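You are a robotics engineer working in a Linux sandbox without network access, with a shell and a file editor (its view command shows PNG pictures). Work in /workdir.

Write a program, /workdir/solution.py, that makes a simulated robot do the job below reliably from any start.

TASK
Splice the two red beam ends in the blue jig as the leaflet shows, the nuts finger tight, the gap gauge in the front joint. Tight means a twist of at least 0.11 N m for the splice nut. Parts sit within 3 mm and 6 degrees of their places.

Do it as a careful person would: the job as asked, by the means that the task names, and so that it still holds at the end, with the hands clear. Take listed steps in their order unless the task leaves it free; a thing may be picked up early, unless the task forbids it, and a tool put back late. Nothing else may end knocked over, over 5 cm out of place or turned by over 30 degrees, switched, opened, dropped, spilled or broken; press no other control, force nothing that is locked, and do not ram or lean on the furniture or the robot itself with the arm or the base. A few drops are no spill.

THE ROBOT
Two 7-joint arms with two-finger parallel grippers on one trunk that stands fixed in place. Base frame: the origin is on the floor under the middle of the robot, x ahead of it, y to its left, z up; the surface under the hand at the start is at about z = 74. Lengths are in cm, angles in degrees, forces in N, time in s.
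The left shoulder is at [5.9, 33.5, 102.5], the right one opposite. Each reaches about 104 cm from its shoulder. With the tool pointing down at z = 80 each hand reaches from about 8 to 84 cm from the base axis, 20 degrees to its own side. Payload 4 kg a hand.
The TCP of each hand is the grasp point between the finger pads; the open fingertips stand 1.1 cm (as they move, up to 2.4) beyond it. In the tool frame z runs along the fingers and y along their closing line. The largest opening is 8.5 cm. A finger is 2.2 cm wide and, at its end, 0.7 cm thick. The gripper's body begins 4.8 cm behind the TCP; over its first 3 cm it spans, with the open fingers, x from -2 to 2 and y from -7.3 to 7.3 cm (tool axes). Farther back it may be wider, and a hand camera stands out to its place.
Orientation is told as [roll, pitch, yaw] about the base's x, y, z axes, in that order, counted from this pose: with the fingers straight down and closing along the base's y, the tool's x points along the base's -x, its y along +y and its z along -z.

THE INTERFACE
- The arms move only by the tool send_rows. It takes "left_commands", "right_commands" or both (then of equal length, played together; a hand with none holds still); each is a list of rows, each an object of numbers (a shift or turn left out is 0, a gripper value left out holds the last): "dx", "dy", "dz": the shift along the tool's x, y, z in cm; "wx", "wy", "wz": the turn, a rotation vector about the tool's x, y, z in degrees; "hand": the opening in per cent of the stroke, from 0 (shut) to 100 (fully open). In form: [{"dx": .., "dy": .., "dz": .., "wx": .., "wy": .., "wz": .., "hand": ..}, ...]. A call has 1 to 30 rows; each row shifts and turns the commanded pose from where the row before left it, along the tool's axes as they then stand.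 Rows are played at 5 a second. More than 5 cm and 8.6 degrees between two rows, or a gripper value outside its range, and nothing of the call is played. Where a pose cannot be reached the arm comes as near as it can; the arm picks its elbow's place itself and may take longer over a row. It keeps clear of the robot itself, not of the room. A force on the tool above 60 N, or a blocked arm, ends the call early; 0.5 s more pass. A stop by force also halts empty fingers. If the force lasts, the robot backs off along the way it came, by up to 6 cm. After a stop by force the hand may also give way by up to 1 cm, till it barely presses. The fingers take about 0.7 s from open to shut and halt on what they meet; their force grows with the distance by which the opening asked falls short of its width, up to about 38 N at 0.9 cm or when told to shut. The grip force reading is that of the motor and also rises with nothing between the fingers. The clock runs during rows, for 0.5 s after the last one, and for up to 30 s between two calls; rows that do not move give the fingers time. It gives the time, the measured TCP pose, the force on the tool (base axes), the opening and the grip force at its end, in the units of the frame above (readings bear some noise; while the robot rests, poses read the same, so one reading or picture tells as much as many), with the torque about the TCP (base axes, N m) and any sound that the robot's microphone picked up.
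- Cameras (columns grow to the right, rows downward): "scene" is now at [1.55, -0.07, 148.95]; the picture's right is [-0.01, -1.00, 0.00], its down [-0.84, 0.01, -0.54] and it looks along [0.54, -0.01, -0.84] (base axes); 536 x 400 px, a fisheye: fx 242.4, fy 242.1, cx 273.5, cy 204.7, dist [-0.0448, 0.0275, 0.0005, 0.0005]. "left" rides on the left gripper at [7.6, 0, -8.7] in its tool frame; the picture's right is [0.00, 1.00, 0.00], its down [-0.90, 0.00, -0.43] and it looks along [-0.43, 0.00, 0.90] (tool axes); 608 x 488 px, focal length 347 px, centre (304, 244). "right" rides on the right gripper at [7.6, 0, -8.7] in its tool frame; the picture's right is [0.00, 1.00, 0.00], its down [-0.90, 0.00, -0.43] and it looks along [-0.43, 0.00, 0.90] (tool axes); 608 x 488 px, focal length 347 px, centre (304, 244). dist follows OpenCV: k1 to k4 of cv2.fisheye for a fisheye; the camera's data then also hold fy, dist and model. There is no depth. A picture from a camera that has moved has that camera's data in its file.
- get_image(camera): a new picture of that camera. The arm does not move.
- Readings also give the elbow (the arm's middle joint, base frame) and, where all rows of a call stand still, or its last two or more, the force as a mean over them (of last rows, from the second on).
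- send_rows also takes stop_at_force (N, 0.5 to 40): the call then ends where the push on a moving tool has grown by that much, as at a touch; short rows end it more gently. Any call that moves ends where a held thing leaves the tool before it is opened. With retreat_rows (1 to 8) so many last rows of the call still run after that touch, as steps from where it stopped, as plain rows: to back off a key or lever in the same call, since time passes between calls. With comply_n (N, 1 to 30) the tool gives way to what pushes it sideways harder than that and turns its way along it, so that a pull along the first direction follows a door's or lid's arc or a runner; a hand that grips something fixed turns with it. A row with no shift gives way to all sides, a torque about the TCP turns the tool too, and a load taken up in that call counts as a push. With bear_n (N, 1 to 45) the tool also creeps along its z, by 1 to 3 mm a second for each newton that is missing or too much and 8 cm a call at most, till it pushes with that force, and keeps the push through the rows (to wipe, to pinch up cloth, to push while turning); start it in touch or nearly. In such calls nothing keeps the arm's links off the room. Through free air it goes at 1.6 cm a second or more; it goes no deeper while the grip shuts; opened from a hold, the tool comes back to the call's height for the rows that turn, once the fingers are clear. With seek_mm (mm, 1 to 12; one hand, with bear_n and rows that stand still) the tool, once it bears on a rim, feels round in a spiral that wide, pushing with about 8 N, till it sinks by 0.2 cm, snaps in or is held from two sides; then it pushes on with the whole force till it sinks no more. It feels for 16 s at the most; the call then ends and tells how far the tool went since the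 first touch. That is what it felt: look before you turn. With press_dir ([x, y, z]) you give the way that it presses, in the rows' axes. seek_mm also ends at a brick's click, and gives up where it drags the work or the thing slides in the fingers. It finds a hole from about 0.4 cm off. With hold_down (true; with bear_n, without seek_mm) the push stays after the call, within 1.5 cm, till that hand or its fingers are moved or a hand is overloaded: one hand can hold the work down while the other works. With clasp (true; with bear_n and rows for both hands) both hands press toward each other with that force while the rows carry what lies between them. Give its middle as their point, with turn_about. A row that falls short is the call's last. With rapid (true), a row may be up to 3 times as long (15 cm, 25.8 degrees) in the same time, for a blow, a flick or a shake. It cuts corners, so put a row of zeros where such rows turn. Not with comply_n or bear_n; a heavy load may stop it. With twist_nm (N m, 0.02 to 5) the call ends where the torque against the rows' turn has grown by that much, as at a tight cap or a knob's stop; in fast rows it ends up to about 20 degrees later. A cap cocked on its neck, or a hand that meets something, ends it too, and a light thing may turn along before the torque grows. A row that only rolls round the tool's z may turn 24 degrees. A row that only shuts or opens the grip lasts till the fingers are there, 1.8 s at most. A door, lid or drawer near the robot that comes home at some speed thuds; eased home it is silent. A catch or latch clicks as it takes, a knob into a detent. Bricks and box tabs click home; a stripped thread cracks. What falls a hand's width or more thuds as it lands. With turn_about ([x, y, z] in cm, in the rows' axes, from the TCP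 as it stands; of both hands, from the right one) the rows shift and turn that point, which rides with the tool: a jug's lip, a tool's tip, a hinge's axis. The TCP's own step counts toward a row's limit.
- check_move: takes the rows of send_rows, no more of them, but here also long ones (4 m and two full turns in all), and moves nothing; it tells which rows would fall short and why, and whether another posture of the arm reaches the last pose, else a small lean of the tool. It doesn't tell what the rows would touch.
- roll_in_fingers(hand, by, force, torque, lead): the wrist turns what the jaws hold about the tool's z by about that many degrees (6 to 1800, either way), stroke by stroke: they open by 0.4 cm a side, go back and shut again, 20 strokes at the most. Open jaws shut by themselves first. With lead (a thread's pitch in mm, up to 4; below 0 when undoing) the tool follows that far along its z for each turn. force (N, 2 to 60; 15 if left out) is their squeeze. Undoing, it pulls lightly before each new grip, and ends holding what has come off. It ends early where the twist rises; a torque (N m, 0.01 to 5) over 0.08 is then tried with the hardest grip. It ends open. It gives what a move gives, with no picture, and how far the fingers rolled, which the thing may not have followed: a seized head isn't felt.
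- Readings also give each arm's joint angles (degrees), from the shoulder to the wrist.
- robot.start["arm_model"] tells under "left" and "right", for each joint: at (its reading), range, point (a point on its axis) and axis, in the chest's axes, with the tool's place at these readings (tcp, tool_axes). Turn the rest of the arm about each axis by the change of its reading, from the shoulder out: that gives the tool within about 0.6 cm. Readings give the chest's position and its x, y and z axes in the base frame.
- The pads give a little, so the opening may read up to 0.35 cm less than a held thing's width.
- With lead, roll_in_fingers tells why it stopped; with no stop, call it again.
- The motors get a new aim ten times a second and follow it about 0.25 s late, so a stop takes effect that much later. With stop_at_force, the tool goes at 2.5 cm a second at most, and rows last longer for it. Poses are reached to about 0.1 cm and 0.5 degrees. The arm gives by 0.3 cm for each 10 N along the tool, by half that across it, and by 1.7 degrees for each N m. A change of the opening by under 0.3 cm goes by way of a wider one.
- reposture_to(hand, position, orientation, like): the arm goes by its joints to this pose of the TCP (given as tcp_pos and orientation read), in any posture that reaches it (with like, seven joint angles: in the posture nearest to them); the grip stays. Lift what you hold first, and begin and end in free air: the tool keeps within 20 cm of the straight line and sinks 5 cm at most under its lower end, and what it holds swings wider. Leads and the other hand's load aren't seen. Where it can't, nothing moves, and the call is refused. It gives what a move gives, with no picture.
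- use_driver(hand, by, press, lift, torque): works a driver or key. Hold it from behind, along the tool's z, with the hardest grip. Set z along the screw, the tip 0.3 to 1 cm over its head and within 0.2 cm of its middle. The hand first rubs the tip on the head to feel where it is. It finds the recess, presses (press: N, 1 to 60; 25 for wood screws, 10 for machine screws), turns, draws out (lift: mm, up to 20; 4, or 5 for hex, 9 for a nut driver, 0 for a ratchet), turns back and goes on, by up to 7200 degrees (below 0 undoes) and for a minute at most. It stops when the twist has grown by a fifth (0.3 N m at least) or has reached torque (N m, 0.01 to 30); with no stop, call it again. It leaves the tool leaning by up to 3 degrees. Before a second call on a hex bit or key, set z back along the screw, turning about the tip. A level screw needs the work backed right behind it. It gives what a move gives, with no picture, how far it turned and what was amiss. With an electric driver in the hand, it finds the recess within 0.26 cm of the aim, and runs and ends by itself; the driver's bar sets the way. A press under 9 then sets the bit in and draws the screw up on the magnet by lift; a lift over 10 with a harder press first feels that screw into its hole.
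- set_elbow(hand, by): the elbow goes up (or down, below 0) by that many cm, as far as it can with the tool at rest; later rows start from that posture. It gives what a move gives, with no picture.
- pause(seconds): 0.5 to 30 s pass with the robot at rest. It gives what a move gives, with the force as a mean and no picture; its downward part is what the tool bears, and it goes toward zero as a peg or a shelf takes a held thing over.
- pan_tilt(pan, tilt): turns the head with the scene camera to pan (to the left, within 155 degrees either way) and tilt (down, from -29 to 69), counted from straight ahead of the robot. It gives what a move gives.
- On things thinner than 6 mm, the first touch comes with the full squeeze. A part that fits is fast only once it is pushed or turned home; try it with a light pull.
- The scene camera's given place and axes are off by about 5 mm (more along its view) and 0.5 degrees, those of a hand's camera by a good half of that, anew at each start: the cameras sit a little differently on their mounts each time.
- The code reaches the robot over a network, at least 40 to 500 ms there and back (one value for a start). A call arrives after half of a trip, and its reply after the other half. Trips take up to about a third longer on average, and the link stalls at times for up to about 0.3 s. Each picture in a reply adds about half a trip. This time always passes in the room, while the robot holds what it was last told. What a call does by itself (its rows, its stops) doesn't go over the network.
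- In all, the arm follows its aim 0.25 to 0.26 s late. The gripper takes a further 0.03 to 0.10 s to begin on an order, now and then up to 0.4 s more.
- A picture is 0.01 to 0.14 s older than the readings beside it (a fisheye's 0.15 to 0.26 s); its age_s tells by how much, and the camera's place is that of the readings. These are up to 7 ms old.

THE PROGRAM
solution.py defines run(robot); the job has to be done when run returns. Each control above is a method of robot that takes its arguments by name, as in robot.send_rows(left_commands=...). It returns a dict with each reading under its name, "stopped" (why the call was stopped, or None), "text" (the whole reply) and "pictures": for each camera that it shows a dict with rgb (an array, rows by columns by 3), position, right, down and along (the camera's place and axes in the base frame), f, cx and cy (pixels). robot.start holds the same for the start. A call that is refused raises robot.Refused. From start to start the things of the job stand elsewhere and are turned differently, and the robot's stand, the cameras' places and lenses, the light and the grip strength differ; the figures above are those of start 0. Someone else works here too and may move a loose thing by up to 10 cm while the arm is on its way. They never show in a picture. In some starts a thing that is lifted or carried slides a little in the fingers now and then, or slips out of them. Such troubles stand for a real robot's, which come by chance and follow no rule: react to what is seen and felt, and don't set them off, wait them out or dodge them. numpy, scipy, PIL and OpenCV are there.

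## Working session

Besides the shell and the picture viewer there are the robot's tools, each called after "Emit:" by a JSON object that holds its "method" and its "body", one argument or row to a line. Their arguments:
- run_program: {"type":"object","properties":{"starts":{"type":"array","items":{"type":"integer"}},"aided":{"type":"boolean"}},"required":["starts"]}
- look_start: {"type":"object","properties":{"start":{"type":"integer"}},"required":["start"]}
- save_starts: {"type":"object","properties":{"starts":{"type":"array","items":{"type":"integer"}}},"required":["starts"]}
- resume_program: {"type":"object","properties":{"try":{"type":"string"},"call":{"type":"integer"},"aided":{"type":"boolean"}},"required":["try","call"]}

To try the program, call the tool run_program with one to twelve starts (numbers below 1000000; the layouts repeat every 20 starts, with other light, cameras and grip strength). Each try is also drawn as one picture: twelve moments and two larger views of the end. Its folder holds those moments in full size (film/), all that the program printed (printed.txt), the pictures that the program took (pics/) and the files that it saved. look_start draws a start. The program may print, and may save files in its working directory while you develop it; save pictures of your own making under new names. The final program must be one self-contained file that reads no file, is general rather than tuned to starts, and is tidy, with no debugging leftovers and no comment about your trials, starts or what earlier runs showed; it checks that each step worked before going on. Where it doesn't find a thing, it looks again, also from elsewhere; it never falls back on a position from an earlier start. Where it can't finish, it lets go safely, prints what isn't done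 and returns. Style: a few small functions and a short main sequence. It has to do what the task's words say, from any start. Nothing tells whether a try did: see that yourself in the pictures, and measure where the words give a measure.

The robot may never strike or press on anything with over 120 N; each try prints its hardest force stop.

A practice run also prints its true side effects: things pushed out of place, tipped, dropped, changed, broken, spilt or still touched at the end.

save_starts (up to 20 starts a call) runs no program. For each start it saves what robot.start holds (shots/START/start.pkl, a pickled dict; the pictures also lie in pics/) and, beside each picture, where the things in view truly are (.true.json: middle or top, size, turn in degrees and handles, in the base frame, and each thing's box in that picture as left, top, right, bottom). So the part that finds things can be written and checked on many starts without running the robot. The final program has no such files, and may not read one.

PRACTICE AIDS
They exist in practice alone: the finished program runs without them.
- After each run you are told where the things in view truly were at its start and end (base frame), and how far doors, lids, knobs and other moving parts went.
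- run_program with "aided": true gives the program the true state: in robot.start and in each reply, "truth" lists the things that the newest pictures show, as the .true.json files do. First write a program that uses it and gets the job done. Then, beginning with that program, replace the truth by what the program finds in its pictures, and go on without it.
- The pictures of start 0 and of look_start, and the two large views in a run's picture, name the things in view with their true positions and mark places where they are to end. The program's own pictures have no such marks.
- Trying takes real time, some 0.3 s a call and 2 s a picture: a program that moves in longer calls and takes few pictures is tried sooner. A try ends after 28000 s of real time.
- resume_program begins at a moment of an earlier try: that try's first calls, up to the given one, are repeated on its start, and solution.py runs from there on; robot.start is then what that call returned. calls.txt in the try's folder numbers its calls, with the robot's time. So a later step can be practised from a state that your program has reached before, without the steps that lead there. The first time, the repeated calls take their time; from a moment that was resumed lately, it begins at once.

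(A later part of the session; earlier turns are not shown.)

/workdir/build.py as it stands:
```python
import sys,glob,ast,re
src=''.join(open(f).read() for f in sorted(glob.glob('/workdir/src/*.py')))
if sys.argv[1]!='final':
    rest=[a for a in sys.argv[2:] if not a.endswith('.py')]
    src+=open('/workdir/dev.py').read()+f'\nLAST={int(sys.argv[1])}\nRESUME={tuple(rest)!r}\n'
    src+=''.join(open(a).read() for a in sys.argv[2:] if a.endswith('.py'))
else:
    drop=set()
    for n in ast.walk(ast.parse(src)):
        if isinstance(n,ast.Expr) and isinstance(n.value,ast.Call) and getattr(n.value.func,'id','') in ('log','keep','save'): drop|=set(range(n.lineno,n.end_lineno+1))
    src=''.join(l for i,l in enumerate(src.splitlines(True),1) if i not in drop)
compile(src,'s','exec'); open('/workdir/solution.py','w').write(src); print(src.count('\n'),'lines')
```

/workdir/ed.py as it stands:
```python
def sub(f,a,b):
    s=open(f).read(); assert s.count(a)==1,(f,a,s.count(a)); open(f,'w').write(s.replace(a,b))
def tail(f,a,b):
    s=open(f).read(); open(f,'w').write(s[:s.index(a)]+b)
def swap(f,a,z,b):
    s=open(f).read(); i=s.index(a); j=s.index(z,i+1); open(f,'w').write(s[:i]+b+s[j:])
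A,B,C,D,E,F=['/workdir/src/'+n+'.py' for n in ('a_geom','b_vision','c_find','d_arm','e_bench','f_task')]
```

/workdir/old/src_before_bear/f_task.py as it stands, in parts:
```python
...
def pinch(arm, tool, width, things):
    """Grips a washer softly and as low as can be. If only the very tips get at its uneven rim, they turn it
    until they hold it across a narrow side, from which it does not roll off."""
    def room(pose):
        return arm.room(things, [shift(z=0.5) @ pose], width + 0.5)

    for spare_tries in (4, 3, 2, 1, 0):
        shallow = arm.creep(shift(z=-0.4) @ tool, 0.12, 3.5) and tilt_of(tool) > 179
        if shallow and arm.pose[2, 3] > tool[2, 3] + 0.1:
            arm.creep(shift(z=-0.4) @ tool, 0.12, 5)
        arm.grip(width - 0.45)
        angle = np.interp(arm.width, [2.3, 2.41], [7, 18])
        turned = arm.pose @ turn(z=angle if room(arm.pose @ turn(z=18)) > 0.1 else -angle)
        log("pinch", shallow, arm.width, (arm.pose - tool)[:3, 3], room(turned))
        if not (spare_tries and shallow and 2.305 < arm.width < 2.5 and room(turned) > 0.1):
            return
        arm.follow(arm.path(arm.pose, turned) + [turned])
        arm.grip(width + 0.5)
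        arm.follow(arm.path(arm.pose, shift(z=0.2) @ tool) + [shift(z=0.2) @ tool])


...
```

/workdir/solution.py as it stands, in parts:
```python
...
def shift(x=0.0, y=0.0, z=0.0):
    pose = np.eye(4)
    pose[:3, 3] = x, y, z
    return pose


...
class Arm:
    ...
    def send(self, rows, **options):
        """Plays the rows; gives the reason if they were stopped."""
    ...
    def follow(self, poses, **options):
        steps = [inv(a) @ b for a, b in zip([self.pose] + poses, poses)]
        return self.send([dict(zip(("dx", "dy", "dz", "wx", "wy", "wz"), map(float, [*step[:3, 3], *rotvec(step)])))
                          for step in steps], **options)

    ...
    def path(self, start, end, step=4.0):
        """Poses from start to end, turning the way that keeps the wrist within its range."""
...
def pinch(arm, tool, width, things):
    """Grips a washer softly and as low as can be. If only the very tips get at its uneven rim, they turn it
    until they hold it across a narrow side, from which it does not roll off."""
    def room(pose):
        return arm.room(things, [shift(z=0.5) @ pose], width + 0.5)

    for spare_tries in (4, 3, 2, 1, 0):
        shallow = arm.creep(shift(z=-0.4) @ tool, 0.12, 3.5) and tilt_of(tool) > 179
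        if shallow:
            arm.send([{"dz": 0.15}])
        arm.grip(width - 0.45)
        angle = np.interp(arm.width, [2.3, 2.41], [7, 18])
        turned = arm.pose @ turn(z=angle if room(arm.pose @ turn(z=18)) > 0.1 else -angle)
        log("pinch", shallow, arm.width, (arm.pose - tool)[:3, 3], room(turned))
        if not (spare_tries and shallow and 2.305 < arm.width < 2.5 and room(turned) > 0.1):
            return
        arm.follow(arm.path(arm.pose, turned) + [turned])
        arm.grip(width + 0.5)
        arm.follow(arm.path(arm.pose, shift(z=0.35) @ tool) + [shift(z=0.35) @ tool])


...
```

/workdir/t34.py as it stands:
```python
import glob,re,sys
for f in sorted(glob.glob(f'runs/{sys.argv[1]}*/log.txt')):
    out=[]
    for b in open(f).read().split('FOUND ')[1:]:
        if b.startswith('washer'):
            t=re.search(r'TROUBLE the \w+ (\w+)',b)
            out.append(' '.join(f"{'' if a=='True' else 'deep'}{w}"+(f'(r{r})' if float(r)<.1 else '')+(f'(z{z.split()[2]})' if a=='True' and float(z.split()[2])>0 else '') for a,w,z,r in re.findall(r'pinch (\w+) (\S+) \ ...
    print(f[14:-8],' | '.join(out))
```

Emit:
{"method": "run_program", "body": {
  "starts": [61,75,21,34,68,30],
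  "aided": true
}}

```text
start 61: the program ran to its end; ended at 536 s after 371 calls; force stops 0; side effects: none; picture: runs/025_start61/film.png
truly, at the start (base frame, cm): splice bolt middle [36.3, 6.9, 75.9], turned -129.0 degrees; splice washer middle [45.3, -26.0, 75.5], turned -90.0 degrees; splice bolt middle [67.9, -5.2, 75.9], turned 47.0 degrees; splice washer middle [50.0, -25.3, 74.9], turned -78.0 degrees; splice bolt middle [59.3, -26.5, 76.7], turned 49.0 degrees; splice washer middle [49.1, -38.1, 74.9], turned -74.0 degrees; splice bolt middle [63.5, -25.0, 75.9], turned 89.0 degrees; splice washer middle [43.7, -41.0, 75.7], turned -90.0 degrees; cover plate middle [39.0, 22.0, 76.3], turned -90.0 degrees; beam end middle [68.3, 33.2, 76.7], turned 163.0 degrees; cover plate middle [48.0, 22.0, 76.3], turned -90.0 degrees; beam end middle [61.9, 11.2, 76.7], turned 59.0 degrees; gap gauge middle [37.8, -10.7, 75.4], turned -64.0 degrees; splice nut middle [54.4, -26.2, 75.3], turned -100.0 degrees; splice nut middle [49.7, -29.7, 75.3], turned -65.0 degrees; splice nut middle [53.5, -38.0, 75.3], turned -67.0 degrees
truly, at the end (base frame, cm): splice bolt middle [36.3, 6.9, 75.9], turned -129.0 degrees; splice bolt middle [67.9, -5.2, 75.9], turned 47.0 degrees; splice washer middle [41.5, -4.9, 74.1], turned -46.0 degrees; splice washer middle [39.2, 1.0, 74.1], turned 4.0 degrees; cover plate middle [39.0, 22.0, 76.3], turned -90.0 degrees; beam end middle [68.3, 33.2, 76.7], turned 163.0 degrees; cover plate middle [48.0, 22.0, 76.3], turned -90.0 degrees; beam end middle [61.9, 11.2, 76.7], turned 59.0 degrees; gap gauge middle [37.8, -10.7, 75.4], turned -64.0 degrees
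the washer slipped out of the fingers

start 75: the program ran to its end; ended at 669 s after 458 calls; force stops 0; side effects: none; picture: runs/025_start75/film.png
truly, at the start (base frame, cm): splice washer middle [54.8, -31.2, 75.7], turned -99.0 degrees; splice bolt middle [76.1, -18.6, 75.9], turned -177.0 degrees; splice washer middle [60.6, -39.6, 74.9], turned -98.0 degrees; splice bolt middle [46.7, -39.3, 75.9], turned -21.0 degrees; splice washer middle [58.7, -47.2, 74.9], turned -89.0 degrees; splice bolt middle [73.2, -27.6, 75.9], turned -19.0 degrees; splice washer middle [53.7, -46.0, 75.7], turned -90.0 degrees; cover plate middle [49.0, 17.0, 76.3], turned -90.0 degrees; beam end middle [79.9, 25.1, 76.7], turned -23.0 degrees; cover plate middle [58.2, 17.0, 76.3], turned -89.0 degrees; beam end middle [72.3, 10.8, 76.7], turned -72.0 degrees; gap gauge middle [53.9, -8.0, 75.4], turned 30.0 degrees; splice nut middle [65.0, -32.7, 75.3], turned -125.0 degrees; splice nut middle [60.3, -35.1, 75.3], turned 19.0 degrees; splice nut middle [65.3, -40.8, 75.3], turned 15.0 degrees; splice nut middle [60.0, -52.3, 74.5], turned 1.0 degrees
truly, at the end (base frame, cm): splice bolt middle [75.9, -10.6, 75.9], turned -43.0 degrees; splice washer middle [54.8, -31.2, 75.7], turned -99.0 degrees; splice bolt middle [76.1, -18.6, 75.9], turned -177.0 degrees; splice washer middle [49.1, -16.0, 74.1], turned -132.0 degrees; splice washer middle [45.7, -7.1, 74.1], turned -78.0 degrees; splice bolt middle [73.2, -27.6, 75.9], turned -19.0 degrees; cover plate middle [49.0, 17.0, 76.3], turned -90.0 degrees; beam end middle [79.9, 25.1, 76.7], turned -23.0 degrees; cover plate middle [58.2, 17.0, 76.3], turned -89.0 degrees; beam end middle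 [72.3, 10.8, 76.7], turned -72.0 degrees; gap gauge middle [53.9, -8.0, 75.4], turned 30.0 degrees; leaflet middle [91.1, -7.0, 87.3], turned -90.0 degrees
the washer slipped out of the fingers
the washer slipped out of the fingers
the fingers missed the washer

start 21: the program ran to its end; ended at 716 s after 456 calls; force stops 0; side effects: none; picture: runs/025_start21/film.png
truly, at the start (base frame, cm): splice bolt middle [36.3, 6.9, 75.9], turned -129.0 degrees; splice washer middle [45.3, -26.0, 75.5], turned -90.0 degrees; splice bolt middle [67.9, -5.2, 75.9], turned 47.0 degrees; splice washer middle [50.0, -25.3, 74.9], turned -78.0 degrees; splice bolt middle [59.3, -26.5, 76.7], turned 49.0 degrees; splice washer middle [49.1, -38.1, 74.9], turned -74.0 degrees; splice bolt middle [63.5, -25.0, 75.9], turned 89.0 degrees; splice washer middle [43.7, -41.0, 75.7], turned -90.0 degrees; cover plate middle [39.0, 22.0, 76.3], turned -90.0 degrees; beam end middle [68.3, 33.2, 76.7], turned 163.0 degrees; cover plate middle [48.0, 22.0, 76.3], turned -90.0 degrees; beam end middle [61.9, 11.2, 76.7], turned 59.0 degrees; gap gauge middle [37.8, -10.7, 75.4], turned -64.0 degrees; splice nut middle [54.4, -26.2, 75.3], turned -100.0 degrees; splice nut middle [49.7, -29.7, 75.3], turned -65.0 degrees; splice nut middle [53.5, -38.0, 75.3], turned -67.0 degrees
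truly, at the end (base frame, cm): splice bolt middle [36.3, 6.9, 75.9], turned -129.0 degrees; splice bolt middle [67.9, -5.2, 75.9], turned 47.0 degrees; splice washer middle [41.4, -5.0, 74.1], turned -131.0 degrees; splice washer middle [38.9, 1.1, 74.1], turned -80.0 degrees; cover plate middle [39.0, 22.0, 76.3], turned -90.0 degrees; beam end middle [68.3, 33.2, 76.7], turned 163.0 degrees; cover plate middle [48.0, 22.0, 76.3], turned -90.0 degrees; beam end middle [61.9, 11.2, 76.7], turned 59.0 degrees; gap gauge middle [37.8, -10.7, 75.4], turned -64.0 degrees

start 34: the program ran to its end; ended at 705 s after 449 calls; force stops 0; side effects: none; picture: runs/025_start34/film.png
truly, at the start (base frame, cm): splice bolt middle [72.1, -12.3, 75.9], turned -102.0 degrees; splice washer middle [59.9, -26.3, 74.9], turned -95.0 degrees; splice bolt middle [56.2, 5.4, 76.9], turned -11.0 degrees; splice washer middle [53.6, -31.5, 74.9], turned -101.0 degrees; splice bolt middle [39.2, -11.5, 75.9], turned -102.0 degrees; splice washer middle [59.9, -35.0, 74.9], turned -86.0 degrees; splice bolt middle [75.3, -7.8, 75.9], turned 18.0 degrees; splice washer middle [48.7, -36.0, 75.7], turned -90.0 degrees; cover plate middle [44.0, 27.0, 76.3], turned -90.0 degrees; beam end middle [77.9, 32.0, 76.7], turned -104.0 degrees; cover plate middle [53.0, 27.0, 76.3], turned -90.0 degrees; beam end middle [67.8, 13.5, 76.7], turned -127.0 degrees; gap gauge middle [44.8, -6.9, 75.4], turned 160.0 degrees; splice nut middle [54.6, -16.3, 74.9], turned 141.0 degrees; splice nut middle [53.8, -22.6, 75.3], turned -94.0 degrees; splice nut middle [59.8, -21.3, 75.3], turned -35.0 degrees
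truly, at the end (base frame, cm): splice bolt middle [72.1, -12.3, 75.9], turned -102.0 degrees; splice washer middle [44.1, 5.9, 74.1], turned -139.0 degrees; splice bolt middle [56.2, 5.4, 76.9], turned -11.0 degrees; splice washer middle [46.4, -0.3, 74.1], turned -45.0 degrees; splice bolt middle [39.2, -11.5, 75.9], turned -102.0 degrees; splice washer middle [46.3, 11.9, 74.1], turned -66.0 degrees; splice bolt middle [75.3, -7.8, 75.9], turned 18.0 degrees; cover plate middle [44.0, 27.0, 76.3], turned -90.0 degrees; beam end middle [77.9, 32.0, 76.7], turned -104.0 degrees; cover plate middle [53.0, 27.0, 76.3], turned -90.0 degrees; beam end middle [67.8, 13.5, 76.7], turned -127.0 degrees; gap gauge middle [39.2, -6.6, 75.4], turned 160.0 degrees; splice nut middle [54.6, -16.3, 74.9], turned 141.0 degrees; splice nut middle [53.8, -22.6, 75.3], turned -94.0 degrees; splice nut middle [59.8, -21.3, 75.3], turned -35.0 degrees; leaflet middle [90.4, -3.1, 87.3], turned -96.0 degrees
the washer slipped out of the fingers

start 68: the program ran to its end; ended at 568 s after 369 calls; force stops 0; side effects: none; picture: runs/025_start68/film.png
truly, at the start (base frame, cm): splice bolt middle [51.9, -17.1, 76.7], turned -21.0 degrees; splice washer middle [38.7, -21.0, 75.7], turned -90.0 degrees; splice bolt middle [31.5, -29.6, 74.8], turned -100.0 degrees; splice washer middle [38.7, -26.0, 75.7], turned -90.0 degrees; splice bolt middle [39.0, -4.8, 74.8], turned -85.0 degrees; splice washer middle [49.5, -36.1, 74.9], turned -113.0 degrees; splice bolt middle [50.6, -22.9, 76.7], turned -52.0 degrees; splice washer middle [49.1, -28.3, 74.9], turned -89.0 degrees; cover plate middle [34.0, 27.0, 76.3], turned -90.0 degrees; beam end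 middle [69.9, 36.3, 76.7], turned -82.0 degrees; cover plate middle [43.0, 27.0, 76.3], turned -90.0 degrees; beam end middle [54.6, 21.6, 76.7], turned -73.0 degrees; gap gauge middle [32.7, 13.2, 75.4], turned -92.0 degrees; splice nut middle [45.5, -21.5, 75.3], turned -109.0 degrees; splice nut middle [43.0, -26.7, 75.3], turned 128.0 degrees; splice nut middle [45.0, -31.9, 75.3], turned -78.0 degrees
truly, at the end (base frame, cm): splice washer middle [38.7, -21.0, 75.7], turned -90.0 degrees; splice bolt middle [31.5, -29.6, 74.8], turned -100.0 degrees; splice bolt middle [39.0, -4.8, 74.8], turned -85.0 degrees; splice washer middle [34.0, -11.9, 74.1], turned -78.0 degrees; splice bolt middle [50.6, -22.9, 76.7], turned -52.0 degrees; splice washer middle [36.5, 3.0, 74.1], turned -78.0 degrees; cover plate middle [34.0, 27.0, 76.3], turned -90.0 degrees; beam end middle [69.9, 36.3, 76.7], turned -82.0 degrees; cover plate middle [43.0, 27.0, 76.3], turned -90.0 degrees; beam end middle [54.6, 21.6, 76.7], turned -73.0 degrees; gap gauge middle [32.7, 13.2, 75.4], turned -92.0 degrees; splice nut middle [45.5, -21.5, 75.3], turned -109.0 degrees; splice nut middle [43.0, -26.7, 75.3], turned 128.0 degrees
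the washer slipped out of the fingers

start 30: the program ran to its end; ended at 656 s after 442 calls; force stops 0; side effects: none; picture: runs/025_start30/film.png
truly, at the start (base frame, cm): splice washer middle [48.7, -26.0, 75.7], turned -90.0 degrees; splice bolt middle [75.9, -45.0, 75.9], turned 68.0 degrees; splice washer middle [57.0, -36.7, 74.9], turned -89.0 degrees; splice bolt middle [71.7, -3.8, 75.9], turned -61.0 degrees; splice washer middle [52.4, -32.8, 74.9], turned -103.0 degrees; splice bolt middle [40.5, -24.4, 75.9], turned 21.0 degrees; splice washer middle [52.8, -39.1, 74.9], turned -82.0 degrees; cover plate middle [44.0, 22.0, 76.3], turned -90.0 degrees; beam end middle [71.0, 29.9, 76.7], turned 110.0 degrees; cover plate middle [53.0, 22.0, 76.3], turned -90.0 degrees; beam end middle [68.8, 14.4, 76.7], turned -90.0 degrees; gap gauge middle [46.2, -11.3, 75.4], turned 65.0 degrees; splice nut middle [68.1, -20.1, 74.5], turned -78.0 degrees; splice nut middle [57.8, -32.5, 75.3], turned -48.0 degrees; splice nut middle [52.9, -26.9, 75.3], turned 26.0 degrees; splice nut middle [59.5, -41.1, 75.3], turned -63.0 degrees
truly, at the end (base frame, cm): splice bolt middle [40.1, -41.7, 75.9], turned -96.0 degrees; splice washer middle [48.7, -26.0, 75.7], turned -90.0 degrees; splice bolt middle [75.9, -45.0, 75.9], turned 68.0 degrees; splice bolt middle [71.7, -3.8, 75.9], turned -61.0 degrees; splice washer middle [52.4, -32.8, 74.9], turned 170.0 degrees; splice bolt middle [40.5, -24.4, 75.9], turned 21.0 degrees; splice washer middle [52.8, -39.1, 74.9], turned -82.0 degrees; cover plate middle [44.0, 22.0, 76.3], turned -90.0 degrees; beam end middle [71.0, 29.9, 76.7], turned 110.0 degrees; cover plate middle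 [53.0, 22.0, 76.3], turned -90.0 degrees; beam end middle [68.8, 14.4, 76.7], turned -90.0 degrees; gap gauge middle [46.2, -11.3, 75.4], turned 65.0 degrees; splice nut middle [68.1, -20.1, 74.5], turned -78.0 degrees; splice nut middle [61.2, -25.9, 75.3], turned -62.0 degrees; splice nut middle [52.9, -26.9, 75.3], turned 26.0 degrees; leaflet middle [90.5, -11.5, 87.3], turned -87.0 degrees
the washer slipped out of the fingers
the washer slipped out of the fingers
the washer slipped out of the fingers
```

```bash
cd /workdir; python t34.py 025
```

```text
21 2.40 2.29 | 2.31 2.34 2.41(z0.01) 2.30 | 2.33 2.38 2.32 2.26 | 2.31 2.38 2.35(z0.01) 2.36 2.38 | 2.42 2.26 | 2.28 | 2.39 2.27
30 2.35 2.28(r0.09) | 2.37(z0.02) 2.38 2.36(z0.02) 2.32(z0.02) 2.38(z0.02) SLIPPED | 2.29 SLIPPED | 2.34(z0.02) 2.34 2.31(z0.02) 2.35 2.33(z0.02) SLIPPED | 2.29 | 2.36(z0.01) 2.30 | 2.37(z0.01) 2.41(z0.01) 2.35(z0.01) 2.26
34 2.29 | deep2.30 | 2.40 2.31 2.39 2.40(z0.03) 2.26 | 2.32 2.40(z0.03) 2.28 | 2.33(z0.01) 2.36(z0.01) 2.33 2.26 | 2.37 2.28 | 2.28 SLIPPED
61 2.39 2.30 SLIPPED | 2.27 | 2.30(z0.01) | deep2.30 | deep2.39 | 2.39 2.29 | 2.25
68 2.38 2.32(z0.03) 2.29 | 2.28 | deep2.37 SLIPPED | 2.30 | 2.40 2.27 | 2.34(z0.03) 2.29 | 2.28
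75 2.41 2.34 2.32(z0.01) 2.30 | 2.36(z0.01) 2.39 2.37 2.33 2.37(z0.01) SLIPPED | deep2.30 | 2.25 | 2.36 2.40 2.34 2.35 2.41 SLIPPED | 2.31 2.40 2.40(z0.01) 2.27 | 1.88 MISSED
```

```bash
cd /workdir && python - <<'E'
from ed import *
sub(F,'''arm.follow(arm.path(arm.pose, shift(z=0.35) @ tool) + [shift(z=0.35) @ tool])''','''arm.follow(arm.path(arm.pose, shift(z=0.2) @ tool) + [shift(z=0.2) @ tool])''')
sub(F,'''        if shallow:
            arm.send([{"dz": 0.15}])
''','')
E
python build.py final; awk 'length>120' solution.py; grep -n "log(\|keep(\|save(\|G\.\|truth\|open(" solution.py; python -m pyflakes solution.py 2>&1 | head; cp solution.py old/final_B.py; sed -n '/^def pinch/,/^def check_load/p' solution.py
```

```text
1314 lines
python3.13: No module named pyflakes
def pinch(arm, tool, width, things):
    """Grips a washer softly and as low as can be. If only the very tips get at its uneven rim, they turn it
    until they hold it across a narrow side, from which it does not roll off."""
    def room(pose):
        return arm.room(things, [shift(z=0.5) @ pose], width + 0.5)

    for spare_tries in (4, 3, 2, 1, 0):
        shallow = arm.creep(shift(z=-0.4) @ tool, 0.12, 3.5) and tilt_of(tool) > 179
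        arm.grip(width - 0.45)
        angle = np.interp(arm.width, [2.3, 2.41], [7, 18])
        turned = arm.pose @ turn(z=angle if room(arm.pose @ turn(z=18)) > 0.1 else -angle)
        if not (spare_tries and shallow and 2.305 < arm.width < 2.5 and room(turned) > 0.1):
            return
        arm.follow(arm.path(arm.pose, turned) + [turned])
        arm.grip(width + 0.5)
        arm.follow(arm.path(arm.pose, shift(z=0.2) @ tool) + [shift(z=0.2) @ tool])


def pick(bench, part, plan):
    """Takes a part as planned, after a last look from right above it."""
    arm, grip, name = bench.use(plan.arm), plan.grip, part.shape.name
    bench.gripped.append(part.pose @ grip.pose @ grip.skew)
    arm.grip(8.5)
    arm.travel(bench.gripped[-1] @ shift(z=-5), bench.things())
    seen = fit(part.shape, part.pose, [arm.look()], LEVEL, others=screens(bench.things(but=part), part.pose[:3, 3]))
    if seen.score < 0.5 * part.score or apart(seen.pose, part.pose) > 0.4:
        raise Trouble(f"the {name} is no longer there")
    arm.grip(plan.opening)
    tool = seen.pose @ grip.pose @ grip.skew
    if arm.creep(tool @ shift(z=-0.6), 0.5, 5):
        raise Trouble(f"the fingers met something above the {name}")
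    arm.settle(tool @ shift(z=-0.6))
    if part.shape is WASHER and grip.width > 2:
        pinch(arm, tool, grip.width, bench.things(but=part))
    else:
        arm.creep(tool, 0.12, 3.5)
        arm.grip(0)
    if not -0.3 < arm.width - grip.width < 0.4 + tilt_of(grip.skew) / 25:
        raise Trouble(f"the fingers missed the {name}")
    arm.load = Thing(part.shape, grip.skew @ shift(y=-(inv(arm.pose) @ tool)[1, 3]) @ inv(arm.pose) @ seen.pose)
    bench.loose.remove(part)
    if arm.creep(shift(z=5) @ arm.pose, 0.5, 20):
        arm.load = None
        raise Trouble(f"the {name} does not come free")


def check_load(arm):
```

Emit:
{"method": "run_program", "body": {
  "starts": [65,66,69,70,71,77,78,79,81,88,93,95]
}}

```text
start 65: the program ran to its end; ended at 2598 s after 1016 calls; force stops 0; side effects: none; picture: runs/026_start65/film.png
truly, at the start (base frame, cm): splice bolt middle [40.9, -22.3, 75.9], turned -167.0 degrees; splice washer middle [48.3, -16.0, 75.7], turned -87.0 degrees; splice bolt middle [72.0, -7.6, 75.9], turned -169.0 degrees; splice washer middle [48.7, -21.0, 75.7], turned -90.0 degrees; splice bolt middle [70.5, 9.1, 75.9], turned -15.0 degrees; splice washer middle [48.7, -26.0, 75.7], turned -90.0 degrees; splice bolt middle [48.7, 1.4, 75.9], turned -175.0 degrees; splice washer middle [59.2, -17.3, 74.9], turned -106.0 degrees; cover plate middle [44.0, 32.0, 76.3], turned -90.0 degrees; beam end middle [74.7, 43.5, 76.7], turned 73.0 degrees; cover plate middle [53.0, 32.0, 76.3], turned -90.0 degrees; beam end middle [69.3, 27.8, 76.7], turned -73.0 degrees; gap gauge middle [45.1, 15.1, 75.4], turned -100.0 degrees; splice nut middle [44.4, -0.2, 74.5], turned -3.0 degrees; splice nut middle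 [53.5, -17.4, 75.3], turned 141.0 degrees; splice nut middle [56.9, -24.1, 75.3], turned 37.0 degrees
truly, at the end (base frame, cm): splice bolt middle [60.0, 12.0, 78.1], turned -156.0 degrees; splice washer middle [60.0, 12.0, 78.7], turned -32.0 degrees; splice bolt middle [60.0, -2.1, 78.1], turned -94.0 degrees; splice washer middle [60.0, 7.4, 78.7], turned 47.0 degrees; splice bolt middle [60.0, 2.5, 78.1], turned -154.0 degrees; splice washer middle [60.0, -2.0, 78.7], turned 39.0 degrees; splice bolt middle [60.0, 7.4, 78.1], turned -156.0 degrees; splice washer middle [59.9, 2.5, 78.7], turned -84.0 degrees; beam end middle [60.0, 9.8, 77.8], turned -90.0 degrees; cover plate middle [60.0, 5.0, 78.3], turned 90.0 degrees; beam end middle [60.1, 0.2, 77.8], turned 90.0 degrees; gap gauge middle [55.3, 5.0, 80.5], turned 93.0 degrees; splice nut middle [60.0, 12.0, 79.3], turned 15.0 degrees; splice nut middle [60.0, 2.5, 79.3], turned 134.0 degrees; splice nut middle [60.0, 7.4, 79.3], turned 76.0 degrees; splice nut middle [60.0, -2.1, 79.3], turned -47.0 degrees
Mishap: the washer slipped out of the fingers.
Mishap: the washer slipped out of the fingers.
Mishap: the gap gauge slipped out of the fingers.
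The splice is complete.

start 66: the program ran to its end; ended at 2151 s after 861 calls; force stops 0; side effects: none; picture: runs/026_start66/film.png
truly, at the start (base frame, cm): splice bolt middle [40.0, -10.5, 75.9], turned 115.0 degrees; splice washer middle [43.7, -26.0, 75.7], turned -90.0 degrees; splice bolt middle [36.3, -34.8, 75.9], turned 110.0 degrees; splice washer middle [43.7, -31.0, 75.7], turned -90.0 degrees; splice bolt middle [66.6, -33.9, 75.9], turned -84.0 degrees; splice washer middle [48.6, -38.4, 74.9], turned -85.0 degrees; splice bolt middle [46.0, -9.8, 75.9], turned 175.0 degrees; splice washer middle [43.7, -41.0, 75.7], turned -90.0 degrees; cover plate middle [39.0, 22.0, 76.3], turned -90.0 degrees; beam end middle [60.8, 35.0, 76.7], turned -162.0 degrees; cover plate middle [48.0, 22.0, 76.3], turned -90.0 degrees; beam end middle [59.7, 15.7, 76.7], turned -117.0 degrees; gap gauge middle [43.4, -3.0, 75.4], turned -112.0 degrees; splice nut middle [44.4, -19.6, 74.5], turned 25.0 degrees; splice nut middle [51.3, -26.1, 75.3], turned -92.0 degrees; splice nut middle [53.0, -33.4, 75.3], turned -46.0 degrees
truly, at the end (base frame, cm): splice bolt middle [55.0, -2.6, 78.1], turned 85.0 degrees; splice washer middle [55.0, -7.5, 78.7], turned 31.0 degrees; splice bolt middle [55.0, 2.0, 78.1], turned 145.0 degrees; splice washer middle [55.0, -2.6, 78.7], turned 30.0 degrees; splice bolt middle [55.0, -12.1, 78.1], turned -34.0 degrees; splice washer middle [55.0, 2.1, 78.7], turned -45.0 degrees; splice bolt middle [55.0, -7.5, 78.1], turned -94.0 degrees; splice washer middle [55.0, -12.1, 78.7], turned 24.0 degrees; beam end middle [55.0, -0.2, 77.8], turned 90.0 degrees; cover plate middle [55.0, -5.1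, 78.3], turned 90.0 degrees; beam end middle [55.0, -9.7, 77.8], turned 90.0 degrees; gap gauge middle [50.3, -4.9, 80.5], turned -90.0 degrees; splice nut middle [55.0, -2.6, 79.3], turned 16.0 degrees; splice nut middle [55.0, 2.0, 79.3], turned -104.0 degrees; splice nut middle [55.0, -7.5, 79.3], turned -43.0 degrees; splice nut middle [55.0, -12.1, 79.3], turned -167.0 degrees
Mishap: the fingers missed the nut.
The splice is complete.

start 69: the program ran to its end; ended at 2241 s after 763 calls; force stops 0; side effects: none; picture: runs/026_start69/film.png
truly, at the start (base frame, cm): splice washer middle [43.6, -19.0, 74.9], turned -107.0 degrees; splice bolt middle [62.5, -6.5, 75.9], turned -156.0 degrees; splice bolt middle [48.5, -40.2, 75.9], turned 86.0 degrees; cover plate middle [34.0, 32.0, 76.3], turned -90.0 degrees; beam end middle [57.5, 42.9, 76.7], turned -113.0 degrees; cover plate middle [43.0, 32.0, 76.3], turned -90.0 degrees; beam end middle [56.8, 28.5, 76.7], turned -77.0 degrees; gap gauge middle [31.0, -1.1, 75.4], turned 147.0 degrees; splice nut middle [44.1, -12.2, 75.3], turned 101.0 degrees; splice nut middle [48.3, -21.9, 75.3], turned -156.0 degrees; splice nut middle [49.5, -30.1, 75.3], turned -94.0 degrees; splice nut middle [42.9, -27.8, 75.3], turned -73.0 degrees; leaflet middle [78.1, 4.4, 87.3], turned -94.0 degrees
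truly, at the end (base frame, cm): splice bolt middle [50.0, -2.1, 78.1], turned 85.0 degrees; splice bolt middle [50.0, 7.4, 78.1], turned -155.0 degrees; splice bolt middle [50.0, 2.5, 78.1], turned 85.0 degrees; splice bolt middle [50.0, 12.0, 78.1], turned 25.0 degrees; cover plate middle [50.0, 5.0, 77.3], turned -90.0 degrees; beam end middle [50.1, 9.7, 77.8], turned -90.0 degrees; cover plate middle [50.0, 5.1, 78.3], turned 90.0 degrees; beam end middle [50.0, 0.2, 77.8], turned 90.0 degrees; gap gauge middle [45.3, 5.0, 80.5], turned -90.0 degrees; splice nut middle [50.0, -2.1, 79.3], turned 75.0 degrees
The splice is complete.

start 70: the program ran to its end; ended at 1984 s after 832 calls; force stops 0; side effects: none; picture: runs/026_start70/film.png
truly, at the start (base frame, cm): splice bolt middle [40.1, -41.7, 75.9], turned -96.0 degrees; splice washer middle [48.7, -26.0, 75.7], turned -90.0 degrees; splice bolt middle [75.9, -45.0, 75.9], turned 68.0 degrees; splice washer middle [57.0, -36.7, 74.9], turned -89.0 degrees; splice bolt middle [71.7, -3.8, 75.9], turned -61.0 degrees; splice washer middle [52.4, -32.8, 74.9], turned -103.0 degrees; splice bolt middle [40.5, -24.4, 75.9], turned 21.0 degrees; splice washer middle [52.8, -39.1, 74.9], turned -82.0 degrees; cover plate middle [44.0, 22.0, 76.3], turned -90.0 degrees; beam end middle [71.0, 29.9, 76.7], turned 110.0 degrees; cover plate middle [53.0, 22.0, 76.3], turned -90.0 degrees; beam end middle [68.8, 14.4, 76.7], turned -90.0 degrees; gap gauge middle [46.2, -11.3, 75.4], turned 65.0 degrees; splice nut middle [68.1, -20.1, 74.5], turned -78.0 degrees; splice nut middle [57.8, -32.5, 75.3], turned -48.0 degrees; splice nut middle [52.9, -26.9, 75.3], turned 26.0 degrees
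truly, at the end (base frame, cm): splice bolt middle [60.0, -2.6, 78.1], turned -95.0 degrees; splice bolt middle [60.0, -7.5, 78.1], turned 85.0 degrees; splice bolt middle [60.0, -12.1, 78.1], turned -33.0 degrees; splice bolt middle [60.0, 2.0, 78.1], turned 25.0 degrees; cover plate middle [60.0, -5.0, 77.3], turned -90.0 degrees; beam end middle [60.0, -9.8, 77.8], turned 90.0 degrees; cover plate middle [59.9, -5.0, 78.3], turned 90.0 degrees; beam end middle [60.1, -0.3, 77.8], turned 89.0 degrees; gap gauge middle [55.3, -5.0, 80.5], turned 91.0 degrees
The splice is complete.

start 71: the program ran to its end; ended at 2061 s after 1085 calls; force stops 0; side effects: none; picture: runs/026_start71/film.png
truly, at the start (base frame, cm): splice bolt middle [71.2, 18.2, 75.9], turned 131.0 degrees; splice washer middle [48.7, -11.0, 75.7], turned -90.0 degrees; splice bolt middle [44.9, 13.8, 75.9], turned -79.0 degrees; splice washer middle [58.4, -21.4, 74.9], turned -90.0 degrees; splice bolt middle [41.5, 1.7, 75.9], turned 57.0 degrees; splice washer middle [48.7, -21.0, 75.7], turned -90.0 degrees; splice bolt middle [40.9, -18.4, 75.9], turned 144.0 degrees; splice washer middle [61.1, -17.0, 74.9], turned -86.0 degrees; cover plate middle [44.0, 37.0, 76.3], turned -90.0 degrees; beam end middle [75.8, 44.3, 76.7], turned -115.0 degrees; cover plate middle [53.0, 37.0, 76.3], turned -90.0 degrees; beam end middle [66.0, 30.1, 76.7], turned -116.0 degrees; gap gauge middle [49.1, 5.2, 75.4], turned -22.0 degrees; splice nut middle [59.9, -12.8, 75.3], turned -97.0 degrees; splice nut middle [55.1, -14.6, 75.3], turned -65.0 degrees; splice nut middle [53.5, -20.3, 75.3], turned -34.0 degrees
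truly, at the end (base frame, cm): splice bolt middle [60.0, 3.0, 78.1], turned 148.0 degrees; splice washer middle [60.0, 7.6, 78.7], turned 48.0 degrees; splice bolt middle [60.0, 7.6, 78.1], turned -89.0 degrees; splice washer middle [60.0, 17.1, 78.7], turned -127.0 degrees; splice bolt middle [60.0, 17.1, 78.1], turned 88.0 degrees; splice washer middle [60.1, 12.5, 78.7], turned -48.0 degrees; splice bolt middle [60.0, 12.5, 78.1], turned 148.0 degrees; splice washer middle [64.2, 28.1, 75.1], turned 65.0 degrees; beam end middle [60.0, 5.2, 77.8], turned 90.0 degrees; cover plate middle [60.0, 10.1, 78.3], turned -90.0 degrees; beam end middle [60.1, 14.8, 77.8], turned -90.0 degrees; gap gauge middle [49.1, 5.2, 75.4], turned -22.0 degrees; splice nut middle [59.9, -12.8, 75.3], turned -97.0 degrees; splice nut middle [55.1, -14.6, 75.3], turned -65.0 degrees
Mishap: the washer slipped out of the fingers.
No washer is to be seen.
Not fitted: 1 x washer, 4 x nut, 1 x gap gauge

start 77: the program ran to its end; ended at 2470 s after 945 calls; force stops 0; side effects: none; picture: runs/026_start77/film.png
truly, at the start (base frame, cm): splice bolt middle [76.2, -19.0, 75.9], turned 0.0 degrees; splice washer middle [43.7, -21.0, 75.7], turned -90.0 degrees; splice bolt middle [45.0, 6.7, 74.8], turned -93.0 degrees; splice washer middle [48.1, -22.3, 74.9], turned -89.0 degrees; splice bolt middle [66.2, -2.0, 75.9], turned -14.0 degrees; splice washer middle [45.6, -30.9, 75.4], turned -90.0 degrees; splice bolt middle [43.3, -43.7, 75.9], turned -152.0 degrees; splice washer middle [43.7, -36.0, 75.7], turned -90.0 degrees; cover plate middle [39.0, 27.0, 76.3], turned -90.0 degrees; beam end middle [67.8, 37.1, 76.7], turned -126.0 degrees; cover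 plate middle [48.0, 27.0, 76.3], turned -90.0 degrees; beam end middle [62.9, 21.9, 76.7], turned 157.0 degrees; gap gauge middle [35.1, -15.7, 75.4], turned -148.0 degrees; splice nut middle [51.5, -16.0, 75.0], turned 78.0 degrees; splice nut middle [52.1, -22.5, 75.3], turned -93.0 degrees; splice nut middle [51.3, -27.2, 75.3], turned -40.0 degrees
truly, at the end (base frame, cm): splice bolt middle [55.0, -2.5, 78.1], turned 24.0 degrees; splice bolt middle [55.0, -7.1, 78.1], turned 145.0 degrees; splice bolt middle [55.0, 2.4, 78.1], turned -35.0 degrees; splice bolt middle [55.0, 7.0, 78.1], turned -95.0 degrees; cover plate middle [55.0, 0.0, 77.3], turned -90.0 degrees; beam end middle [55.0, 4.8, 77.8], turned 89.0 degrees; cover plate middle [54.9, 0.0, 78.3], turned 90.0 degrees; beam end middle [54.9, -4.8, 77.8], turned 90.0 degrees; gap gauge middle [50.2, -0.1, 80.5], turned -89.0 degrees; splice nut middle [55.0, -7.1, 79.3], turned 71.0 degrees
Mishap: the beam end is no longer there.
The splice is complete.

start 78: the program ran to its end; ended at 2477 s after 964 calls; force stops 0; side effects: none; picture: runs/026_start78/film.png
truly, at the start (base frame, cm): splice bolt middle [73.5, 2.0, 75.9], turned -36.0 degrees; splice washer middle [48.7, -11.0, 75.7], turned -90.0 degrees; splice bolt middle [39.1, -16.6, 75.9], turned -15.0 degrees; splice washer middle [48.7, -16.0, 75.7], turned -90.0 degrees; splice bolt middle [73.2, -8.5, 75.9], turned -126.0 degrees; splice washer middle [49.3, -21.2, 75.7], turned -92.0 degrees; splice bolt middle [60.5, -16.8, 76.7], turned -25.0 degrees; splice washer middle [50.6, -26.0, 75.4], turned -90.0 degrees; cover plate middle [44.0, 37.0, 76.3], turned -90.0 degrees; beam end middle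 [66.2, 49.9, 76.7], turned -128.0 degrees; cover plate middle [53.0, 37.0, 76.3], turned -90.0 degrees; beam end middle [63.3, 30.4, 76.7], turned -110.0 degrees; gap gauge middle [40.7, 10.9, 75.4], turned 90.0 degrees; splice nut middle [59.1, -9.6, 75.3], turned -91.0 degrees; splice nut middle [55.8, -13.4, 75.3], turned -80.0 degrees; splice nut middle [55.5, -19.3, 75.3], turned 44.0 degrees
truly, at the end (base frame, cm): splice bolt middle [60.0, 2.9, 78.1], turned -95.0 degrees; splice washer middle [60.0, 12.4, 78.7], turned -18.0 degrees; splice bolt middle [60.0, 12.4, 78.1], turned 25.0 degrees; splice washer middle [60.0, 17.0, 78.7], turned -32.0 degrees; splice bolt middle [60.0, 7.5, 78.1], turned -155.0 degrees; splice washer middle [60.0, 7.5, 78.7], turned 43.0 degrees; splice bolt middle [60.0, 17.0, 78.1], turned 25.0 degrees; splice washer middle [60.0, 3.0, 78.7], turned -10.0 degrees; beam end middle [60.0, 5.3, 77.8], turned -90.0 degrees; cover plate middle [60.0, 10.0, 78.3], turned -90.0 degrees; beam end middle [60.0, 14.7, 77.8], turned -90.0 degrees; gap gauge middle [55.2, 10.0, 80.5], turned 90.0 degrees; splice nut middle [60.0, 2.9, 79.3], turned -109.0 degrees; splice nut middle [60.0, 12.4, 79.3], turned -45.0 degrees; splice nut middle [60.0, 7.5, 79.3], turned 73.0 degrees; splice nut middle [60.0, 17.0, 79.3], turned -164.0 degrees
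Mishap: the nut slipped out of the fingers.
The splice is complete.

start 79: the program ran to its end; ended at 1975 s after 830 calls; force stops 0; side effects: none; picture: runs/026_start79/film.png
truly, at the start (base frame, cm): splice bolt middle [46.0, -44.7, 75.9], turned -87.0 degrees; splice washer middle [53.7, -31.0, 75.7], turned -90.0 degrees; splice bolt middle [47.7, -22.5, 75.9], turned 27.0 degrees; splice washer middle [53.7, -36.0, 75.7], turned -90.0 degrees; splice bolt middle [58.3, -27.2, 76.7], turned 139.0 degrees; splice washer middle [61.2, -46.1, 74.9], turned -92.0 degrees; splice bolt middle [68.8, -37.9, 76.7], turned 84.0 degrees; splice washer middle [54.6, -46.0, 75.7], turned -94.0 degrees; cover plate middle [49.0, 17.0, 76.3], turned -90.0 degrees; beam end middle [62.8, 35.7, 76.7], turned -138.0 degrees; cover plate middle [58.0, 17.0, 76.3], turned -90.0 degrees; beam end middle [75.6, 20.2, 76.7], turned 109.0 degrees; gap gauge middle [46.8, -16.3, 75.4], turned -26.0 degrees; splice nut middle [63.8, -33.8, 75.3], turned -71.0 degrees; splice nut middle [63.6, -38.6, 75.3], turned 79.0 degrees; splice nut middle [57.8, -40.0, 75.3], turned -37.0 degrees
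truly, at the end (base frame, cm): beam end middle [65.0, -5.2, 77.8], turned 90.0 degrees; cover plate middle [65.0, -10.0, 78.3], turned -90.0 degrees; beam end middle [65.0, -14.8, 77.8], turned 90.0 degrees; gap gauge middle [60.2, -10.0, 80.5], turned -89.0 degrees
Mishap: the bolt slipped out of the fingers.
Mishap: the nut slipped out of the fingers.
The splice is complete.

start 81: the program ran to its end; ended at 2004 s after 833 calls; force stops 0; side effects: none; picture: runs/026_start81/film.png
truly, at the start (base frame, cm): splice bolt middle [36.3, 6.9, 75.9], turned -129.0 degrees; splice washer middle [45.3, -26.0, 75.5], turned -90.0 degrees; splice bolt middle [67.9, -5.2, 75.9], turned 47.0 degrees; splice washer middle [50.0, -25.3, 74.9], turned -78.0 degrees; splice bolt middle [59.3, -26.5, 76.7], turned 49.0 degrees; splice washer middle [49.1, -38.1, 74.9], turned -74.0 degrees; splice bolt middle [63.5, -25.0, 75.9], turned 89.0 degrees; splice washer middle [43.7, -41.0, 75.7], turned -90.0 degrees; cover plate middle [39.0, 22.0, 76.3], turned -90.0 degrees; beam end middle [68.3, 33.2, 76.7], turned 163.0 degrees; cover plate middle [48.0, 22.0, 76.3], turned -90.0 degrees; beam end middle [61.9, 11.2, 76.7], turned 59.0 degrees; gap gauge middle [37.8, -10.7, 75.4], turned -64.0 degrees; splice nut middle [54.4, -26.2, 75.3], turned -100.0 degrees; splice nut middle [49.7, -29.7, 75.3], turned -65.0 degrees; splice nut middle [53.5, -38.0, 75.3], turned -67.0 degrees
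truly, at the end (base frame, cm): splice bolt middle [55.0, 2.0, 78.1], turned -95.0 degrees; splice bolt middle [55.0, -7.5, 78.1], turned 25.0 degrees; splice bolt middle [55.0, -12.1, 78.1], turned -155.0 degrees; splice bolt middle [55.0, -2.5, 78.1], turned 147.0 degrees; cover plate middle [55.0, -5.0, 77.3], turned -90.0 degrees; beam end middle [55.0, -0.2, 77.8], turned 90.0 degrees; cover plate middle [55.0, -5.0, 78.3], turned 90.0 degrees; beam end middle [55.0, -9.8, 77.8], turned -90.0 degrees; gap gauge middle [50.3, -4.9, 80.5], turned 91.0 degrees
Mishap: the fingers missed the washer.
Mishap: the gap gauge is no longer there.
The splice is complete.

start 88: the program ran to its end; ended at 2344 s after 980 calls; force stops 0; side effects: none; picture: runs/026_start88/film.png
truly, at the start (base frame, cm): splice bolt middle [51.9, -17.1, 76.7], turned -21.0 degrees; splice washer middle [38.7, -21.0, 75.7], turned -90.0 degrees; splice bolt middle [31.5, -29.6, 74.8], turned -100.0 degrees; splice washer middle [38.7, -26.0, 75.7], turned -90.0 degrees; splice bolt middle [39.0, -4.8, 74.8], turned -85.0 degrees; splice washer middle [49.5, -36.1, 74.9], turned -113.0 degrees; splice bolt middle [50.6, -22.9, 76.7], turned -52.0 degrees; splice washer middle [49.1, -28.3, 74.9], turned -89.0 degrees; cover plate middle [34.0, 27.0, 76.3], turned -90.0 degrees; beam end middle [69.9, 36.3, 76.7], turned -82.0 degrees; cover plate middle [43.0, 27.0, 76.3], turned -90.0 degrees; beam end middle [54.6, 21.6, 76.7], turned -73.0 degrees; gap gauge middle [32.7, 13.2, 75.4], turned -92.0 degrees; splice nut middle [45.5, -21.5, 75.3], turned -109.0 degrees; splice nut middle [43.0, -26.7, 75.3], turned 128.0 degrees; splice nut middle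 [45.0, -31.9, 75.3], turned -78.0 degrees
truly, at the end (base frame, cm): splice bolt middle [50.0, 2.4, 78.1], turned -36.0 degrees; splice washer middle [50.0, 2.5, 78.7], turned 44.0 degrees; splice bolt middle [50.0, -7.1, 78.1], turned 145.0 degrees; splice washer middle [50.0, 7.1, 78.7], turned 43.0 degrees; splice bolt middle [50.0, -2.5, 78.1], turned 24.0 degrees; splice washer middle [50.0, -2.4, 78.7], turned -119.0 degrees; splice bolt middle [50.0, 7.0, 78.1], turned -35.0 degrees; splice washer middle [50.0, -7.0, 78.7], turned -60.0 degrees; beam end middle [50.0, 4.8, 77.8], turned 90.0 degrees; cover plate middle [50.0, -0.1, 78.3], turned 90.0 degrees; beam end middle [50.0, -4.8, 77.8], turned -90.0 degrees; gap gauge middle [45.3, 0.1, 80.5], turned -89.0 degrees; splice nut middle [50.0, -7.1, 79.3], turned -106.0 degrees; splice nut middle [50.0, 2.4, 79.3], turned 78.0 degrees; splice nut middle [50.0, -2.5, 79.3], turned -44.0 degrees; splice nut middle [50.0, 7.0, 79.3], turned -42.0 degrees
Mishap: the cover plate slipped out of the fingers.
Mishap: the cover plate slipped out of the fingers.
Mishap: the fingers missed the nut.
The splice is complete.

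start 93: the program ran to its end; ended at 2396 s after 972 calls; force stops 0; side effects: none; picture: runs/026_start93/film.png
truly, at the start (base frame, cm): splice bolt middle [31.6, 11.2, 75.9], turned -58.0 degrees; splice washer middle [41.8, -16.0, 74.9], turned -88.0 degrees; splice bolt middle [63.0, -25.9, 75.9], turned 8.0 degrees; splice washer middle [43.3, -27.0, 74.9], turned -100.0 degrees; splice bolt middle [60.7, 1.1, 74.8], turned 95.0 degrees; splice washer middle [38.7, -26.0, 75.7], turned -90.0 degrees; splice bolt middle [59.3, -4.1, 75.9], turned -75.0 degrees; splice washer middle [38.8, -31.0, 75.7], turned -90.0 degrees; cover plate middle [34.0, 32.0, 76.3], turned -90.0 degrees; beam end middle [48.5, 50.6, 76.7], turned -28.0 degrees; cover plate middle [43.0, 32.0, 76.3], turned -90.0 degrees; beam end middle [55.9, 27.1, 76.7], turned -83.0 degrees; gap gauge middle [35.7, 3.6, 75.4], turned -54.0 degrees; splice nut middle [50.9, -19.9, 75.3], turned -75.0 degrees; splice nut middle [50.2, -26.4, 75.3], turned -111.0 degrees; splice nut middle [44.7, -20.7, 75.3], turned -54.0 degrees
truly, at the end (base frame, cm): splice bolt middle [50.0, 12.1, 78.1], turned -35.0 degrees; splice bolt middle [50.0, 2.6, 78.1], turned 26.0 degrees; splice bolt middle [50.0, -2.1, 78.1], turned -34.0 degrees; splice bolt middle [50.0, 7.5, 78.1], turned 145.0 degrees; cover plate middle [50.0, 5.0, 77.3], turned 90.0 degrees; beam end middle [50.0, 9.8, 77.8], turned -90.0 degrees; cover plate middle [50.0, 5.0, 78.3], turned 90.0 degrees; beam end middle [50.0, 0.2, 77.8], turned 90.0 degrees; gap gauge middle [45.3, 5.0, 80.5], turned 89.0 degrees; splice nut middle [50.0, 2.6, 79.3], turned -105.0 degrees; splice nut middle [50.0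, 7.5, 79.3], turned -46.0 degrees
Mishap: the cover plate slipped out of the fingers.
Mishap: the washer is no longer there.
Mishap: the washer slipped out of the fingers.
Mishap: the nut slipped out of the fingers.
The splice is complete.

start 95: the program ran to its end; ended at 2065 s after 861 calls; force stops 0; side effects: none; picture: runs/026_start95/film.png
truly, at the start (base frame, cm): splice bolt middle [75.9, -10.6, 75.9], turned -43.0 degrees; splice washer middle [54.8, -31.2, 75.7], turned -99.0 degrees; splice washer middle [60.6, -39.6, 74.9], turned -98.0 degrees; splice bolt middle [46.7, -39.3, 75.9], turned -21.0 degrees; splice washer middle [58.7, -47.2, 74.9], turned -89.0 degrees; splice bolt middle [73.2, -27.6, 75.9], turned -19.0 degrees; splice washer middle [53.7, -46.0, 75.7], turned -90.0 degrees; cover plate middle [49.0, 17.0, 76.3], turned -90.0 degrees; beam end middle [79.9, 25.1, 76.7], turned -23.0 degrees; cover plate middle [58.2, 17.0, 76.3], turned -89.0 degrees; beam end middle [72.3, 10.8, 76.7], turned -72.0 degrees; gap gauge middle [53.9, -8.0, 75.4], turned 30.0 degrees; splice nut middle [65.0, -32.7, 75.3], turned -125.0 degrees; splice nut middle [60.3, -35.1, 75.3], turned 19.0 degrees; splice nut middle [65.3, -40.8, 75.3], turned 15.0 degrees; splice nut middle [60.0, -52.3, 74.5], turned 1.0 degrees
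truly, at the end (base frame, cm): beam end middle [65.0, -5.3, 77.8], turned -90.0 degrees; cover plate middle [65.0, -10.1, 78.3], turned -90.0 degrees; beam end middle [65.0, -14.8, 77.8], turned -90.0 degrees; gap gauge middle [60.3, -10.0, 80.5], turned -89.0 degrees
Mishap: the bolt slipped out of the fingers.
The splice is complete.
```

```bash
cd /workdir; ls runs/026_start79 runs/026_start79/film; cat un.py; for s in 65 66 69 70 71 77 78 79 81 88 93 95; do echo $s $(grep -c "torque asked" runs/026_start$s/replies.txt); done; grep -h -A30 "roll_in_fingers" runs/026_start79/replies.txt | grep -i "rolled\|torque asked\|twist" | head -20
```

```text
runs/026_start79:
calls.txt
film
film.png
pics
printed.txt
solution.py

runs/026_start79/film:
00_0s.png
01_61s.png
02_102s.png
03_189s.png
04_293s.png
05_403s.png
06_627s.png
07_815s.png
08_1005s.png
09_1244s.png
10_1600s.png
11_1975s.png
# offline views from an unaided run's pics
from t14 import *
import json,os
M0=shift(7.6,0,-8.7)@turn(y=-25.5)@turn(z=90)
class U:
    def __init__(s,run):
        s.R='runs/'+run.replace('_','_start')+'/pics/'
        s.files={int(f.split('_')[0]):f[:-4] for f in os.listdir(s.R) if f.endswith('png') and 'scene' not in f and not f.startswith('000')}
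        s.ns=sorted(s.files); c=f'tmp/un_{run}.pkl'
        if os.path.exists(c): s.M,s.jig=pickle.load(open(c,'rb')); return
        rough=spot_jig(s.pic(sorted(f[:-4] for f in os.listdir(s.R) if f.endswith('scene.png'))[1])); s.M=dict(left=M0,right=M0)
        for side,ns in (('left',s.ns[:6]),('right',s.ns[6:12])):
            views=[s.view(n) for n in ns if side in s.files[n]]
            guess = search(JIG, [rough @ turn(z=yaw) for yaw in range(-8, 9, 2)], views, around(5, 0.4), 3)[0]
            s.M[side], jig = fit_mount(views, M0, fit(JIG, guess, views, LEVEL, (8, 6, 5)).pose)
        s.jig=jig.pose; pickle.dump((s.M,s.jig),open(c,'wb'))
    def pic(s,f):
        P=json.load(open(s.R+f+'.json')); P['rgb']=np.array(Image.open(s.R+f+'.png').convert('RGB')); return P
    def tool(s,n): return camera_pose(json.load(open(s.R+s.files[n]+'.json')))@inv(M0)
    def view(s,n):
        v=View(s.pic(s.files[n]),NS(pose=s.tool(n),mount=s.M[s.files[n].split('_')[1]],width=8.5)); v.n=n; return v
    def list(s,a=0,b=9999):
        print('; '.join(f"{n}{s.files[n].split('_')[1][0]} "+' '.join('%.0f'%x for x in s.tool(n)[:3,3]) for n in s.ns if a<=n<=b))
    def crops(s,ns,spot,things=(),r=50,sc=4,cols=4):
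        ims=[]
        for n in ns:
            v=s.view(n); x,y=v.project(np.array(spot,float)); ims.append(draw(v,things,sc,gamma=.8).crop((int(x-r)*sc,int(y-r)*sc,int(x+r)*sc,int(y+r)*sc)))
        mont(ims,'tmp/a.png',cols)
def say(T): print(' | '.join(f'{t.shape.name[:4]}{t.score*100:.0f} '+' '.join('%.1f'%x for x in t.pose[:3,3])+f' t{tilt_of(t.pose):.0f}' for t in T))
65
66
69
70
71
77
78
79
81
88
93
95grep: runs/026_start65/replies.txt: No such file or directory
grep: runs/026_start66/replies.txt: No such file or directory
grep: runs/026_start69/replies.txt: No such file or directory
grep: runs/026_start70/replies.txt: No such file or directory
grep: runs/026_start71/replies.txt: No such file or directory
grep: runs/026_start77/replies.txt: No such file or directory
grep: runs/026_start78/replies.txt: No such file or directory
grep: runs/026_start79/replies.txt: No such file or directory
grep: runs/026_start81/replies.txt: No such file or directory
grep: runs/026_start88/replies.txt: No such file or directory
grep: runs/026_start93/replies.txt: No such file or directory
grep: runs/026_start95/replies.txt: No such file or directory
grep: runs/026_start79/replies.txt: No such file or directory
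```

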